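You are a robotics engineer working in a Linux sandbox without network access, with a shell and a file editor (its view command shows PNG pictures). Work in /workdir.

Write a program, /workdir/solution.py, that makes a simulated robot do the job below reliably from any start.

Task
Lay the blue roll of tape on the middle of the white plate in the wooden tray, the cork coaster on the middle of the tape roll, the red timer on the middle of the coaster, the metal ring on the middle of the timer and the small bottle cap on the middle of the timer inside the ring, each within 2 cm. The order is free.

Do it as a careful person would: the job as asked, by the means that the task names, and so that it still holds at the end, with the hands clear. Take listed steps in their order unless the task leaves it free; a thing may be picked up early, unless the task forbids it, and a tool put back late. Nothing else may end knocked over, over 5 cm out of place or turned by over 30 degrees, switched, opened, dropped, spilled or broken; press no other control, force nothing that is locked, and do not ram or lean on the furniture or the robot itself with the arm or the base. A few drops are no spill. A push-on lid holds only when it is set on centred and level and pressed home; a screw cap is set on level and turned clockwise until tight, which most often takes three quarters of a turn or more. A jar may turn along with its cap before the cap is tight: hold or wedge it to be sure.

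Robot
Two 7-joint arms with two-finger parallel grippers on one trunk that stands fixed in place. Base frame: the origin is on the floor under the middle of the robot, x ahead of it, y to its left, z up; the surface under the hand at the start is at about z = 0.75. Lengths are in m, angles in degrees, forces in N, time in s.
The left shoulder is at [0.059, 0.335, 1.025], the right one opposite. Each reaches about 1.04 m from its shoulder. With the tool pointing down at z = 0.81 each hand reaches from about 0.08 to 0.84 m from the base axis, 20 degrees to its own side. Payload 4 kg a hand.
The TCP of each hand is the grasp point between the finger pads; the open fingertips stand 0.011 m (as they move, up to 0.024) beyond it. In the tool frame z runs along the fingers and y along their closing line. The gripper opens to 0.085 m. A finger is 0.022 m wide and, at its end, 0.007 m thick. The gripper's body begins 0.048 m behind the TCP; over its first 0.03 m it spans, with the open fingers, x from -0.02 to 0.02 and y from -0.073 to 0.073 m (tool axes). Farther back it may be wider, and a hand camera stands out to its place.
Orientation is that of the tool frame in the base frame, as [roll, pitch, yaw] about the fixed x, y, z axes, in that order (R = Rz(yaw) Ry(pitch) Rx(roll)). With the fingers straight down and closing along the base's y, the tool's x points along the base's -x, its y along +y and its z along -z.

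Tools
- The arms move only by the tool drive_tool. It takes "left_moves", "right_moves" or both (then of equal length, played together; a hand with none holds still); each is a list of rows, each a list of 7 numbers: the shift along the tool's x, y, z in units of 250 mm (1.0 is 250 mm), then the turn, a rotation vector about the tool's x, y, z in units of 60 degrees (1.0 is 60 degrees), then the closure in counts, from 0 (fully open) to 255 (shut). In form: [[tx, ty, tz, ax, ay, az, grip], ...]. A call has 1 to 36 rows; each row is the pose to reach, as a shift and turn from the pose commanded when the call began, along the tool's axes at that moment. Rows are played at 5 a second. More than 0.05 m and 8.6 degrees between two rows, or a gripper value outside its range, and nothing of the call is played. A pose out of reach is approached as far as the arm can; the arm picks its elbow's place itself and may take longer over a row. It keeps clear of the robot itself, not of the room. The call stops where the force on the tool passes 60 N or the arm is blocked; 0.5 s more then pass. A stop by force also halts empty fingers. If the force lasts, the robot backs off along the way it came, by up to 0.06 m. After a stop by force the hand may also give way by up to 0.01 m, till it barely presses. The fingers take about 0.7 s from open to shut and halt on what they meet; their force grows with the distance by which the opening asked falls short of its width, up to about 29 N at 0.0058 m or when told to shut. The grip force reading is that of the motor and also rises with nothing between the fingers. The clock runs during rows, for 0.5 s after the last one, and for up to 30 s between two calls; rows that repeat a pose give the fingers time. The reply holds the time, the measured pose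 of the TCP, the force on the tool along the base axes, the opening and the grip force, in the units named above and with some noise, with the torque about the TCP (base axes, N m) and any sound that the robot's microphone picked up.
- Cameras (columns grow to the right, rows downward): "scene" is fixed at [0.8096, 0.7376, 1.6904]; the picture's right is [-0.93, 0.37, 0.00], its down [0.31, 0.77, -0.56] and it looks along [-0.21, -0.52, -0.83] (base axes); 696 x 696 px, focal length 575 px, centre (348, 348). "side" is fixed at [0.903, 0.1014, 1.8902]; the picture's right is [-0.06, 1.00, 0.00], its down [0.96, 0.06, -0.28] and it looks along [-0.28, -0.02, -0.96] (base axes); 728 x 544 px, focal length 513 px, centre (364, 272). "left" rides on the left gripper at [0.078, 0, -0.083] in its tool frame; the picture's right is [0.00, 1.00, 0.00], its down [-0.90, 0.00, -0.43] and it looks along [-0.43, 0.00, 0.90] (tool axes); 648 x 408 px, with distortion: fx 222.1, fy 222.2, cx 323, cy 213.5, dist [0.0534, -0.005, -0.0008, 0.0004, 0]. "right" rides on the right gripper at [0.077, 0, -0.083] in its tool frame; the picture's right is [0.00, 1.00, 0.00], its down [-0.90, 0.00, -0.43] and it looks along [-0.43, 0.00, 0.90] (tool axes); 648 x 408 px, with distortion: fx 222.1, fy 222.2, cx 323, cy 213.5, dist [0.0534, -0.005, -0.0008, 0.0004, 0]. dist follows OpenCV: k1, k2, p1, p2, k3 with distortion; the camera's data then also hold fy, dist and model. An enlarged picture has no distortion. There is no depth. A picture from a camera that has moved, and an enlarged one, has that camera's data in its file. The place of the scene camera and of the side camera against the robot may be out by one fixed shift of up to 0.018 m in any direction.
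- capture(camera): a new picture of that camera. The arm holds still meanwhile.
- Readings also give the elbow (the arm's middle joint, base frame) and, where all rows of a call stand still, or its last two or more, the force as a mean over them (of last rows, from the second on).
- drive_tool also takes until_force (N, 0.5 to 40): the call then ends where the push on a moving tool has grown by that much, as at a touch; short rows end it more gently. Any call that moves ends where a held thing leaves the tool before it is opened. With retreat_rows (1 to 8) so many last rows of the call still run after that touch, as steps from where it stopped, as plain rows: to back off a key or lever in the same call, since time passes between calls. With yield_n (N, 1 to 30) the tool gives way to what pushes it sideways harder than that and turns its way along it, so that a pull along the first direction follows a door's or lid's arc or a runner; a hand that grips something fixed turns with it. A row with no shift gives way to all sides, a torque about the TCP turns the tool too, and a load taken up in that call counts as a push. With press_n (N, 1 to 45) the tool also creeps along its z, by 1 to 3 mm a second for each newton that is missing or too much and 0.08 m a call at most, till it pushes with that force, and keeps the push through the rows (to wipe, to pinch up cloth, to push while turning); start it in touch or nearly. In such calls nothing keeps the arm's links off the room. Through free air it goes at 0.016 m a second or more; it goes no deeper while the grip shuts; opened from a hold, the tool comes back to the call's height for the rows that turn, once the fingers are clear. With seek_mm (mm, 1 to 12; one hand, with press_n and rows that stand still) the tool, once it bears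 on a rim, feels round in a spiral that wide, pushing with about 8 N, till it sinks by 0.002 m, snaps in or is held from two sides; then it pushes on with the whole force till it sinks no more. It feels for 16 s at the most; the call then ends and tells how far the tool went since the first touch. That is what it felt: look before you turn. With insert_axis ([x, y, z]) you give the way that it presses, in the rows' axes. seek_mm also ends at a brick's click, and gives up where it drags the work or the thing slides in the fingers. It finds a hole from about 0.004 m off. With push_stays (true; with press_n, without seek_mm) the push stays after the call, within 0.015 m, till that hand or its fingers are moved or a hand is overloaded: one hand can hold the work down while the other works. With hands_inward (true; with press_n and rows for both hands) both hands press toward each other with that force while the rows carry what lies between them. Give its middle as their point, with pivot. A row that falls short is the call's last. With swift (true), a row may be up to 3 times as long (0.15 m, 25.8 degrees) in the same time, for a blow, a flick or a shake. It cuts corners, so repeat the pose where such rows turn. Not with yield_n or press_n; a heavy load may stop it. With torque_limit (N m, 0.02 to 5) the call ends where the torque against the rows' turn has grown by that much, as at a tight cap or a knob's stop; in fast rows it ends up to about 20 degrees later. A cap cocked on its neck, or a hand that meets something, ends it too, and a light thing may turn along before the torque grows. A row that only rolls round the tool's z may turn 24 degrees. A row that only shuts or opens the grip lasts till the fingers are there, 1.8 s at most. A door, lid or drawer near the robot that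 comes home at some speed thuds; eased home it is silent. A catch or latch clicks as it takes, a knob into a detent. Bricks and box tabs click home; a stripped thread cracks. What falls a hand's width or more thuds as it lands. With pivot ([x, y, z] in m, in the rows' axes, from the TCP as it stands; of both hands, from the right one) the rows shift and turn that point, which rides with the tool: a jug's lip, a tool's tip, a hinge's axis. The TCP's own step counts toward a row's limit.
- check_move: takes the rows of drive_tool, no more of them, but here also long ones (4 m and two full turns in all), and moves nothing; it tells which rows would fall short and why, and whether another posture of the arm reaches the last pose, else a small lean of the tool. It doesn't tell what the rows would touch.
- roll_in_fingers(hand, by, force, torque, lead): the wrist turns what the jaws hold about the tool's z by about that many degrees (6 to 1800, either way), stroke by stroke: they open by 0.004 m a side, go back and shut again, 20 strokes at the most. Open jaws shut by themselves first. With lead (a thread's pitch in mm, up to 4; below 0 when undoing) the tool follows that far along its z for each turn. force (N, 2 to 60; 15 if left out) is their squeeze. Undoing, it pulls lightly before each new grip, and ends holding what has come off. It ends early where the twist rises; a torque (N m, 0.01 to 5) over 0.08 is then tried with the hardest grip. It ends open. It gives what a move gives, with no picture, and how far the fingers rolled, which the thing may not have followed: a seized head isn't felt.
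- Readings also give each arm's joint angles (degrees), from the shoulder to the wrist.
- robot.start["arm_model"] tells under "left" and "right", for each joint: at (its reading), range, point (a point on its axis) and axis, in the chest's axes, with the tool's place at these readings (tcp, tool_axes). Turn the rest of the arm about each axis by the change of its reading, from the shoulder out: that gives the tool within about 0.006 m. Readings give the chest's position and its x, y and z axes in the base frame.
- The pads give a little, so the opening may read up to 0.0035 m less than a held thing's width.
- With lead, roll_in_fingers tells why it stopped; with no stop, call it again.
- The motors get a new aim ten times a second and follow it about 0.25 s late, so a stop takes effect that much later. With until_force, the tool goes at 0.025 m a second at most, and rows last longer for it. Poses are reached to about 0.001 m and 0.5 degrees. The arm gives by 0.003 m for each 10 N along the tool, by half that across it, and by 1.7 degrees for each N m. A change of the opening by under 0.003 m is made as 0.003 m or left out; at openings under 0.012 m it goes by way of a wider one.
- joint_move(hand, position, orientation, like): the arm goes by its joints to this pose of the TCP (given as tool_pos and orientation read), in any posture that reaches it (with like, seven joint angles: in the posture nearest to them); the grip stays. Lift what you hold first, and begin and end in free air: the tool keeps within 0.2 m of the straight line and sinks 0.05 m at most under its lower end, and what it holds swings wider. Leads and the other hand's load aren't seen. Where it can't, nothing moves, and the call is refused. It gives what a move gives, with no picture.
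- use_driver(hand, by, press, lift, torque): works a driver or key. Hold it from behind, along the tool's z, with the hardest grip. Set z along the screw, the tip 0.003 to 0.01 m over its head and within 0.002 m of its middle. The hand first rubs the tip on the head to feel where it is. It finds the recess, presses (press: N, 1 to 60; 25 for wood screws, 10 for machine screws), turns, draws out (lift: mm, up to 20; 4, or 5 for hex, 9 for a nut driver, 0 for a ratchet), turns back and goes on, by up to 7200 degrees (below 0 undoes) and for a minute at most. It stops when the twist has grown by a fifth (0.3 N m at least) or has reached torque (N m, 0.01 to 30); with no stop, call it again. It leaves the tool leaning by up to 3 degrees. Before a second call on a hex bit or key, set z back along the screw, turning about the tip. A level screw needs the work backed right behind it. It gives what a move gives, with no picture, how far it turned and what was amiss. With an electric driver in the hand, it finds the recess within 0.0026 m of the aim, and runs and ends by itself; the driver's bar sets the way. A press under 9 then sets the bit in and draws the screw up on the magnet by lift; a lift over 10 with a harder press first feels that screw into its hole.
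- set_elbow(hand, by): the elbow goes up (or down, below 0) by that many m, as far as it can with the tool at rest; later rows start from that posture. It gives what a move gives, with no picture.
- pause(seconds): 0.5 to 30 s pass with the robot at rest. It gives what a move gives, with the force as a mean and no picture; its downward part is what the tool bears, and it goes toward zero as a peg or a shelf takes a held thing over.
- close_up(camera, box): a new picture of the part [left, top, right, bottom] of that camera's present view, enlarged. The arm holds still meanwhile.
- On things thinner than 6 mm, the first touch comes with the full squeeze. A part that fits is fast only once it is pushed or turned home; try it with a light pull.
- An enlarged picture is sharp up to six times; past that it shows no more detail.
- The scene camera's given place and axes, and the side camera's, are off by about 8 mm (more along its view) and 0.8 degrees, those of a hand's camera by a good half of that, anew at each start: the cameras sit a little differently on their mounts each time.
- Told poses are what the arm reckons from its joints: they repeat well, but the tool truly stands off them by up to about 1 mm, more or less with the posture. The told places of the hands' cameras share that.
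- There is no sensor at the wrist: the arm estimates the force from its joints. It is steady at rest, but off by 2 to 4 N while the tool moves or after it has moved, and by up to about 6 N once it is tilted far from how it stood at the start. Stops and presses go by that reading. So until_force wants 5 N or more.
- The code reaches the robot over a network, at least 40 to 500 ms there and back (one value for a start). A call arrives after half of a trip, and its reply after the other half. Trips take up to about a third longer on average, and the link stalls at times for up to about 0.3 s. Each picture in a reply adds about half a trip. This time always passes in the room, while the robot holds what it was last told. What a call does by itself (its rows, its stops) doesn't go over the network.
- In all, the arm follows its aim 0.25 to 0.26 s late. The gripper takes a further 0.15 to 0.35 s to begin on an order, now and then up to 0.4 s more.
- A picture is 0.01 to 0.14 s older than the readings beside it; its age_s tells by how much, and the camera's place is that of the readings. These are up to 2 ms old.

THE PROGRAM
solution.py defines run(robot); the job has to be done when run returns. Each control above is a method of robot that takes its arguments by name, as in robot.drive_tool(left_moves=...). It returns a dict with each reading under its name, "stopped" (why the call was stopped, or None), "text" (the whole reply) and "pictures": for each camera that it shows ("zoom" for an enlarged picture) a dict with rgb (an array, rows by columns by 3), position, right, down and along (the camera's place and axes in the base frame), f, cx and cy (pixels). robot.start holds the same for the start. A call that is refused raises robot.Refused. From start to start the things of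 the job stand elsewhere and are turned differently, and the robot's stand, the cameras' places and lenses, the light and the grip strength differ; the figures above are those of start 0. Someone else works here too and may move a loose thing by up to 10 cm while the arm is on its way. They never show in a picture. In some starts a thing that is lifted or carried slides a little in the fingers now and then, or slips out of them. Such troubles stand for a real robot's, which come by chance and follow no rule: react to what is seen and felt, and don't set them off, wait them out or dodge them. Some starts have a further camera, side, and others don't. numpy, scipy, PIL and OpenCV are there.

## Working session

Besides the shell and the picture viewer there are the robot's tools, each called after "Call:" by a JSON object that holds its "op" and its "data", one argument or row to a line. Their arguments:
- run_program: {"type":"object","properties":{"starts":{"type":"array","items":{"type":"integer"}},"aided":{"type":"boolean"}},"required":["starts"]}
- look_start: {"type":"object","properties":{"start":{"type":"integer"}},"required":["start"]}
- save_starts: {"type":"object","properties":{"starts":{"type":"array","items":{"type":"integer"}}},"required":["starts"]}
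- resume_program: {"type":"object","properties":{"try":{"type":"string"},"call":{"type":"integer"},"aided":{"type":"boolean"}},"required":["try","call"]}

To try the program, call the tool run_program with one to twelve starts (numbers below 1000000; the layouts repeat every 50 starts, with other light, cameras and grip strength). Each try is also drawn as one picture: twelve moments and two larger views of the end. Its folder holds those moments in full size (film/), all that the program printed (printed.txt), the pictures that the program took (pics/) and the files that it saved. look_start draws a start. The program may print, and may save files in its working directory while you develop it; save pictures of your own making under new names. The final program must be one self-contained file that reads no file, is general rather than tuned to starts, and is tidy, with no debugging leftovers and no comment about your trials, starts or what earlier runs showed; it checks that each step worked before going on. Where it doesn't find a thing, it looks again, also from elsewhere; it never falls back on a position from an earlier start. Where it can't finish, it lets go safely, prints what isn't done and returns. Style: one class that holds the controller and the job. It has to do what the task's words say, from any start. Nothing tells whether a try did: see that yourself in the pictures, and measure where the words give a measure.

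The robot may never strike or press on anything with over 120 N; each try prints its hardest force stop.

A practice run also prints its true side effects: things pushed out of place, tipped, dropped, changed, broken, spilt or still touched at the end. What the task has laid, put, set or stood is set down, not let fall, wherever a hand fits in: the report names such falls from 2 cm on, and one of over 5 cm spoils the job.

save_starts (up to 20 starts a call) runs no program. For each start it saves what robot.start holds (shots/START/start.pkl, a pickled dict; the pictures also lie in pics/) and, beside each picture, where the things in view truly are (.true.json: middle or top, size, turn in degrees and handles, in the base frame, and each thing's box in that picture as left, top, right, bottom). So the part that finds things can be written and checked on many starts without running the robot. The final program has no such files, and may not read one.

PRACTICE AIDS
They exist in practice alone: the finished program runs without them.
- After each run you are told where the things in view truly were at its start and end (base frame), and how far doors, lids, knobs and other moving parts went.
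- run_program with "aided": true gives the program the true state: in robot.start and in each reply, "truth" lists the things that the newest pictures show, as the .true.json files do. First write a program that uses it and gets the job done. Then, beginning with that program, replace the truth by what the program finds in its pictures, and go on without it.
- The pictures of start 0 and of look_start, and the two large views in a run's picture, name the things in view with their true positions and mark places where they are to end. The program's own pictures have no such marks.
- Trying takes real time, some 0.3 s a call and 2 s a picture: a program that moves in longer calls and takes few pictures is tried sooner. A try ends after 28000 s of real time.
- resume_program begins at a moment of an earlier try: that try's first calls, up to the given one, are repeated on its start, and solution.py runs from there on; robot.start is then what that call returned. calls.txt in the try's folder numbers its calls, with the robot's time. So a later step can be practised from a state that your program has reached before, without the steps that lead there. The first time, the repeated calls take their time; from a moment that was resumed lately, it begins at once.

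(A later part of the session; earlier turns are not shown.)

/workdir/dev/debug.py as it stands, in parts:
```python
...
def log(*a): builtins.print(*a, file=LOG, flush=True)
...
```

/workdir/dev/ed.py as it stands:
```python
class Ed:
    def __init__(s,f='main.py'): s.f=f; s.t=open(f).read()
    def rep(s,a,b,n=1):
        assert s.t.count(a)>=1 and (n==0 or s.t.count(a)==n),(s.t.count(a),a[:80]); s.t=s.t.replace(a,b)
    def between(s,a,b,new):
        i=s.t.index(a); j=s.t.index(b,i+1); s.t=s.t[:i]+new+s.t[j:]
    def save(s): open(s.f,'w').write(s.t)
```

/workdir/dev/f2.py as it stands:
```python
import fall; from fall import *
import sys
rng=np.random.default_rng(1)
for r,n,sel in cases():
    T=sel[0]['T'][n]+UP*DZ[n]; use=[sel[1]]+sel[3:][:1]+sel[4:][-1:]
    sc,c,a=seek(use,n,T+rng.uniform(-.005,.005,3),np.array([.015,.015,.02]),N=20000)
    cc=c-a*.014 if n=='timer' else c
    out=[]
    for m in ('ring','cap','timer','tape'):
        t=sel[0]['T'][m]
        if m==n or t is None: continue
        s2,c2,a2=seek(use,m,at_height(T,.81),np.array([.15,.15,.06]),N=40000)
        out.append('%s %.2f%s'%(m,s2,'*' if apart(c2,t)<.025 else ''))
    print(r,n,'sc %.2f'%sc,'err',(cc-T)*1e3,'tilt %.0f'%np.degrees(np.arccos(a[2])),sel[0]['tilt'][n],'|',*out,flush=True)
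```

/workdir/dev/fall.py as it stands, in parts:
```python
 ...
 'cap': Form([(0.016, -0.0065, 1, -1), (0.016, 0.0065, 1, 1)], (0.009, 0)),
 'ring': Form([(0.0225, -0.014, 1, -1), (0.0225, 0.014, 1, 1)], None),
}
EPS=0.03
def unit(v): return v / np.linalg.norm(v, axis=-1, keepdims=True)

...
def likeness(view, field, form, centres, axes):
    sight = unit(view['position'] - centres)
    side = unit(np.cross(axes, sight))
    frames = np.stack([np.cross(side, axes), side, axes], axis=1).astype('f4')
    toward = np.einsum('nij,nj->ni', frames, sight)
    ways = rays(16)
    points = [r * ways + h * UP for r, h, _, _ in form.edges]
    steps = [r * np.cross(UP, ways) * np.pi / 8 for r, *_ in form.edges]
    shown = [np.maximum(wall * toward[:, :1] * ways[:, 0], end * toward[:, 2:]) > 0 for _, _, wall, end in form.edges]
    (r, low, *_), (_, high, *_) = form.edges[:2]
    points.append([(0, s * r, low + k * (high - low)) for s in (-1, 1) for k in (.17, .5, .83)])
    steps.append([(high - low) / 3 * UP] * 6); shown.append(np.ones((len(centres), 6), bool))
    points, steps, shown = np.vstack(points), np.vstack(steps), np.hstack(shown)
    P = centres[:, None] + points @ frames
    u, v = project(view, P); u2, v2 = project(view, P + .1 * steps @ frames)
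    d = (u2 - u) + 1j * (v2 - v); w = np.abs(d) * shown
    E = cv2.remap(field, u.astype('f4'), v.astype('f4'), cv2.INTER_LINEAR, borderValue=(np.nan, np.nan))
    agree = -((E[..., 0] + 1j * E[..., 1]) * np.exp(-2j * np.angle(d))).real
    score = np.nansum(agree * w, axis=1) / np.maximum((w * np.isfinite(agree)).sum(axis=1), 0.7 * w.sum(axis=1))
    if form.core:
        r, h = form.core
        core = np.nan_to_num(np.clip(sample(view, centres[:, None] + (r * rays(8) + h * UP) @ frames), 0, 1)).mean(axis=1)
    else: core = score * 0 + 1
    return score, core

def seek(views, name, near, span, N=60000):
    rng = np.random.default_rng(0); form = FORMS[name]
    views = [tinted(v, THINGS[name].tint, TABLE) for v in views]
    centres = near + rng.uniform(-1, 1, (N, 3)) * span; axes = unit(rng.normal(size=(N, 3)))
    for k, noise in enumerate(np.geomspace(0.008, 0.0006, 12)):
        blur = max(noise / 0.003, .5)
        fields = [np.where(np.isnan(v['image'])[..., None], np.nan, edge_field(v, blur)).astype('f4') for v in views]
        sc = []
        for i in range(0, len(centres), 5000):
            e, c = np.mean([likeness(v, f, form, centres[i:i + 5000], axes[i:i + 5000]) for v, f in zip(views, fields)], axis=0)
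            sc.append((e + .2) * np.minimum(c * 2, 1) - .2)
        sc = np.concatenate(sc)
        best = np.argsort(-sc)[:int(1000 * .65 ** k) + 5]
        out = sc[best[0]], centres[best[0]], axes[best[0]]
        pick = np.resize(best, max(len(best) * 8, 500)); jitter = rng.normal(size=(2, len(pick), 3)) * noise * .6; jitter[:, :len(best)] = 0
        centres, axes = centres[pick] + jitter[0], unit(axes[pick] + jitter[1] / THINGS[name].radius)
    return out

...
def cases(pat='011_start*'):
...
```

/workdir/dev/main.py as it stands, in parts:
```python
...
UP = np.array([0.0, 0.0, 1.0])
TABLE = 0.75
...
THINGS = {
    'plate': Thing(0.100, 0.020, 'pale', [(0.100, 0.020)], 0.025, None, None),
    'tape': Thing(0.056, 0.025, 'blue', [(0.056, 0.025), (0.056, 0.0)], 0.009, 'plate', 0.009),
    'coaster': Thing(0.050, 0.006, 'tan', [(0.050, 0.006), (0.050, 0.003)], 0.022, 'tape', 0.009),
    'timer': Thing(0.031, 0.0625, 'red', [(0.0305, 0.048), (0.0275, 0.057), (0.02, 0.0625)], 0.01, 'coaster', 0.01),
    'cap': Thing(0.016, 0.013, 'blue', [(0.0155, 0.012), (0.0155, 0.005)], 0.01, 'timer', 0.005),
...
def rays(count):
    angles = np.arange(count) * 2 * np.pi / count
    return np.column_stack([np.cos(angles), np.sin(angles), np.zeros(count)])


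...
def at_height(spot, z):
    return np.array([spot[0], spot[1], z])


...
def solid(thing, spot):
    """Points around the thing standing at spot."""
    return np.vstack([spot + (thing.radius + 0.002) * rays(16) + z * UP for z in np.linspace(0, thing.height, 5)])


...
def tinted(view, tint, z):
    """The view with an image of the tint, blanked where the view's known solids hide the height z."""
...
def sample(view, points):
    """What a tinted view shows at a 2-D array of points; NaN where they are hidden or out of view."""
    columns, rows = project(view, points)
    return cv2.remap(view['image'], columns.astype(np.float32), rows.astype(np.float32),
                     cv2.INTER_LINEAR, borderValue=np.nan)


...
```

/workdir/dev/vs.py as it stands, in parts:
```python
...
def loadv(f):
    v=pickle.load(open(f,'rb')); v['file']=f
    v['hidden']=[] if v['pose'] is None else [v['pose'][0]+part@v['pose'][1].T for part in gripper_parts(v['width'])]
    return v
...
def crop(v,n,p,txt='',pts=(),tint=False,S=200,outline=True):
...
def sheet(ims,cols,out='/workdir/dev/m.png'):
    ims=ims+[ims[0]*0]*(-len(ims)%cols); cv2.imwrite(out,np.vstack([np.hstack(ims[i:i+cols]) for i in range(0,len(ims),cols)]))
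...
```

View /workdir/dev/m.png

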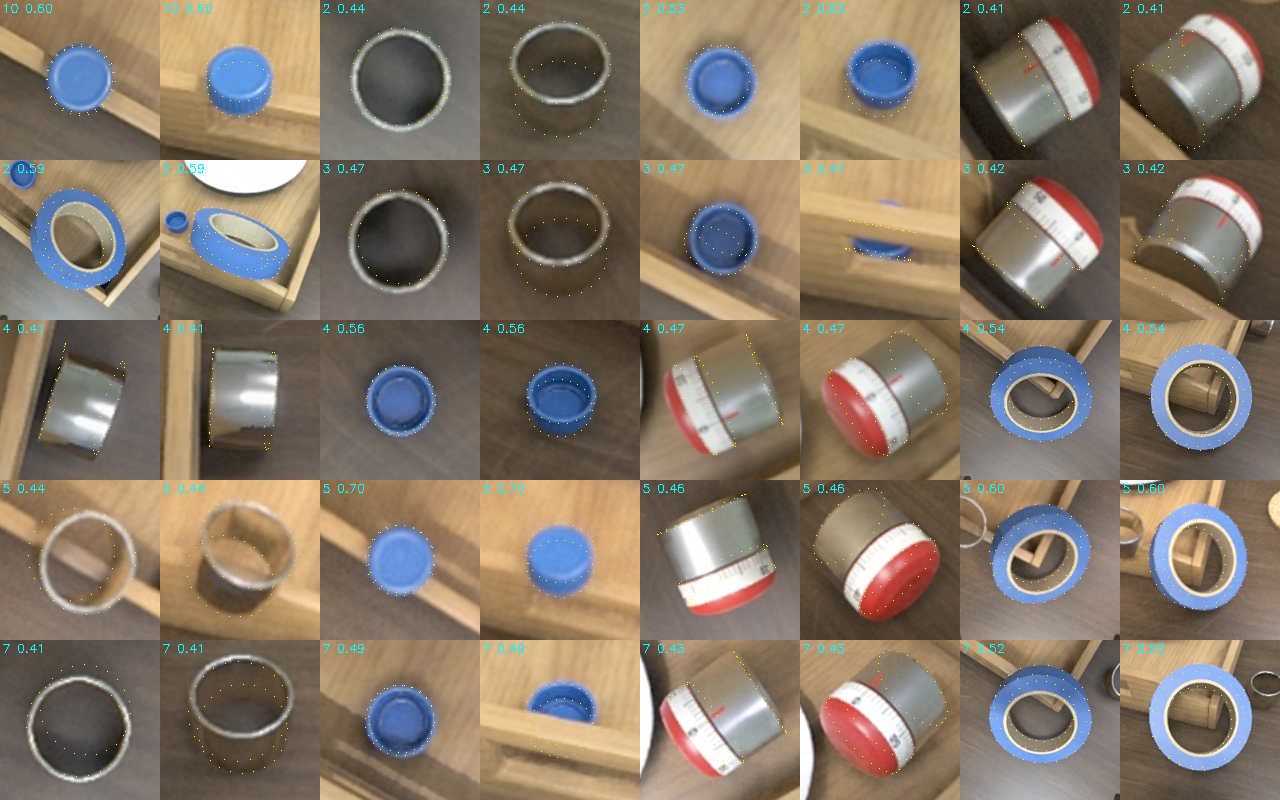

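```bash
cd /workdir/dev; python3 - <<'E'
from ed import Ed
e=Ed('fall.py')
e.rep("(0.0225, 0.014, 1, 1)], None),\n}","(0.0225, 0.014, 1, 1)], None),\n}\nTINTS['shine'] = lambda r, g, b: (2 * np.minimum(np.minimum(r, g), b) - np.maximum(r, b)) / g.mean() * 2 - 1.2")
e.rep("    else: core = score * 0 + 1\n","""    else:
        up = np.sign(axes[:, 2:]); top = unit(UP - axes * axes[:, 2:] + 1e-6)
        rim = centres[:, None] + (0.021 * rays(8)) @ frames + (0.014 * up * axes)[:, None]
        band = (centres + 0.023 * top)[:, None] + np.linspace(-.01, .01, 4)[:, None] * axes[:, None]
        core = np.where(np.abs(axes[:, 2]) > .6, *[np.nan_to_num(np.clip(sample(view, p), 0, 1)).mean(axis=1) for p in (rim, band)])
""")
e.rep("    views = [tinted(v, THINGS[name].tint, TABLE) for v in views]","    views = [tinted(dict(v, hidden=v['hidden'] + [solid(THINGS[o], p) for o, p in v['at'].items() if o not in (name, 'plate')]), 'shine' if name == 'ring' else THINGS[name].tint, TABLE) for v in views]")
e.save()
E
sed -i "s/('ring','cap','timer','tape')/('ring',)/" f2.py; python3 f2.py; python3 - <<'E'
from fall import *
ims=[]
for r,n,sel in cases():
    if n=='ring':
        for v in (sel[0],sel[1],sel[-1]):
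            t=np.nan_to_num(np.clip(tinted(v,'shine',TABLE)['image'],0,1)); ims.append(cv2.resize(cv2.cvtColor((t*255).astype('u1'),8),(324,204),interpolation=3))
sheet(ims[:12],3)
E
```

```text
10 cap sc 0.60 err [1.2 1.  0.6] tilt 179 0 | ring 0.28
2 ring sc 0.45 err [-0.2 -0.4 -0.3] tilt 1 180 |
2 cap sc 0.53 err [ 0.3 -0.9 -4.2] tilt 173 180 | ring 0.23
2 timer sc 0.31 err [-0.3 -1.2 -0.2] tilt 93 90 | ring 0.27
2 tape sc 0.59 err [-0.5  0.1  0.5] tilt 35 35 | ring 0.31*
3 ring sc 0.47 err [ 0.9 -1.9 -2.3] tilt 176 180 |
3 cap sc 0.44 err [ 2.   4.6 -5.7] tilt 31 180 | ring 0.28
3 timer sc 0.42 err [ 0.9 -0.5  1.3] tilt 94 90 | ring 0.30
4 ring sc 0.46 err [ 1.2  1.8 -1.1] tilt 87 90 |
4 cap sc 0.56 err [0.4 0.8 1.2] tilt 5 180 | ring 0.23
4 timer sc 0.47 err [-0.5  2.4  1.6] tilt 91 90 | ring 0.31
4 tape sc 0.54 err [0.2 1.9 1.6] tilt 144 37 | ring 0.22*
5 ring sc 0.44 err [ 0.1 -0.3  0.4] tilt 20 18 |
5 cap sc 0.70 err [ 0.  -0.3 -0.2] tilt 176 0 | ring 0.24
5 timer sc 0.46 err [-2.3 -0.7  1.4] tilt 93 90 | ring 0.33
5 tape sc 0.60 err [-0.5  0.   0.8] tilt 37 38 | ring 0.26
7 ring sc 0.44 err [ 0.6  0.1 -0.2] tilt 179 180 |
7 cap sc 0.49 err [ 1.8 -0.4 -3.3] tilt 174 180 | ring 0.29
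7 timer sc 0.43 err [-0.7  2.3 -0.1] tilt 92 90 | ring 0.31
7 tape sc 0.52 err [0.3 0.4 1. ] tilt 33 34 | ring 0.43*
```

View /workdir/dev/m.png

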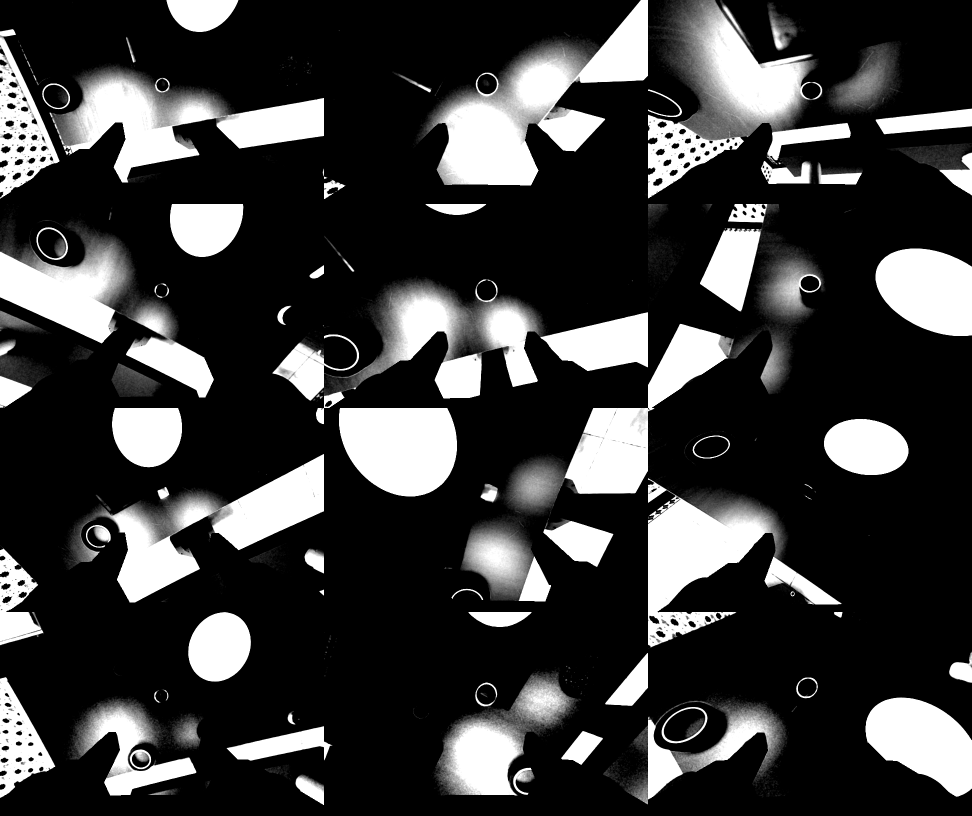

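```bash
cd /workdir/dev; python3 - <<'E'
from vs import *
import re
ims=[]
for r,ks in (('10',(21,22,23,24)),('4',(20,21,23,24))):
    l=[l for l in open(f'../runs/011_start{r}/log.txt') if l.startswith('SURVEY')][0]
    for k in ks:
        v=loadv(f'../runs/011_start{r}/v{k:03d}.pkl'); m=v['T']['plate']
        T=v['T']['cap' if r=='10' else 'ring']
        pts=[]
        for ins in (0,.012):
            x=np.linspace(-1,1,120)*(.155-ins); y=np.linspace(-1,1,160)*(.23-ins)
            for s in (-1,1):
                pts+= [(m[0]+a,m[1]+s*(.23-ins),.8+.012*min(1,max(0,(.145-abs(a))/.07))) for a in x]+[(m[0]+s*(.155-ins),m[1]+b,.8) for b in y]
        c=at_height(T+([-.05,0,0] if r=='10' else 0),.79)
        ims.append(crop(v,'tape',c-UP*.017,f'{r} {k}',pts=np.array(pts),S=320,outline=False))
sheet(ims,4)
E
```

```text
(no output)
```

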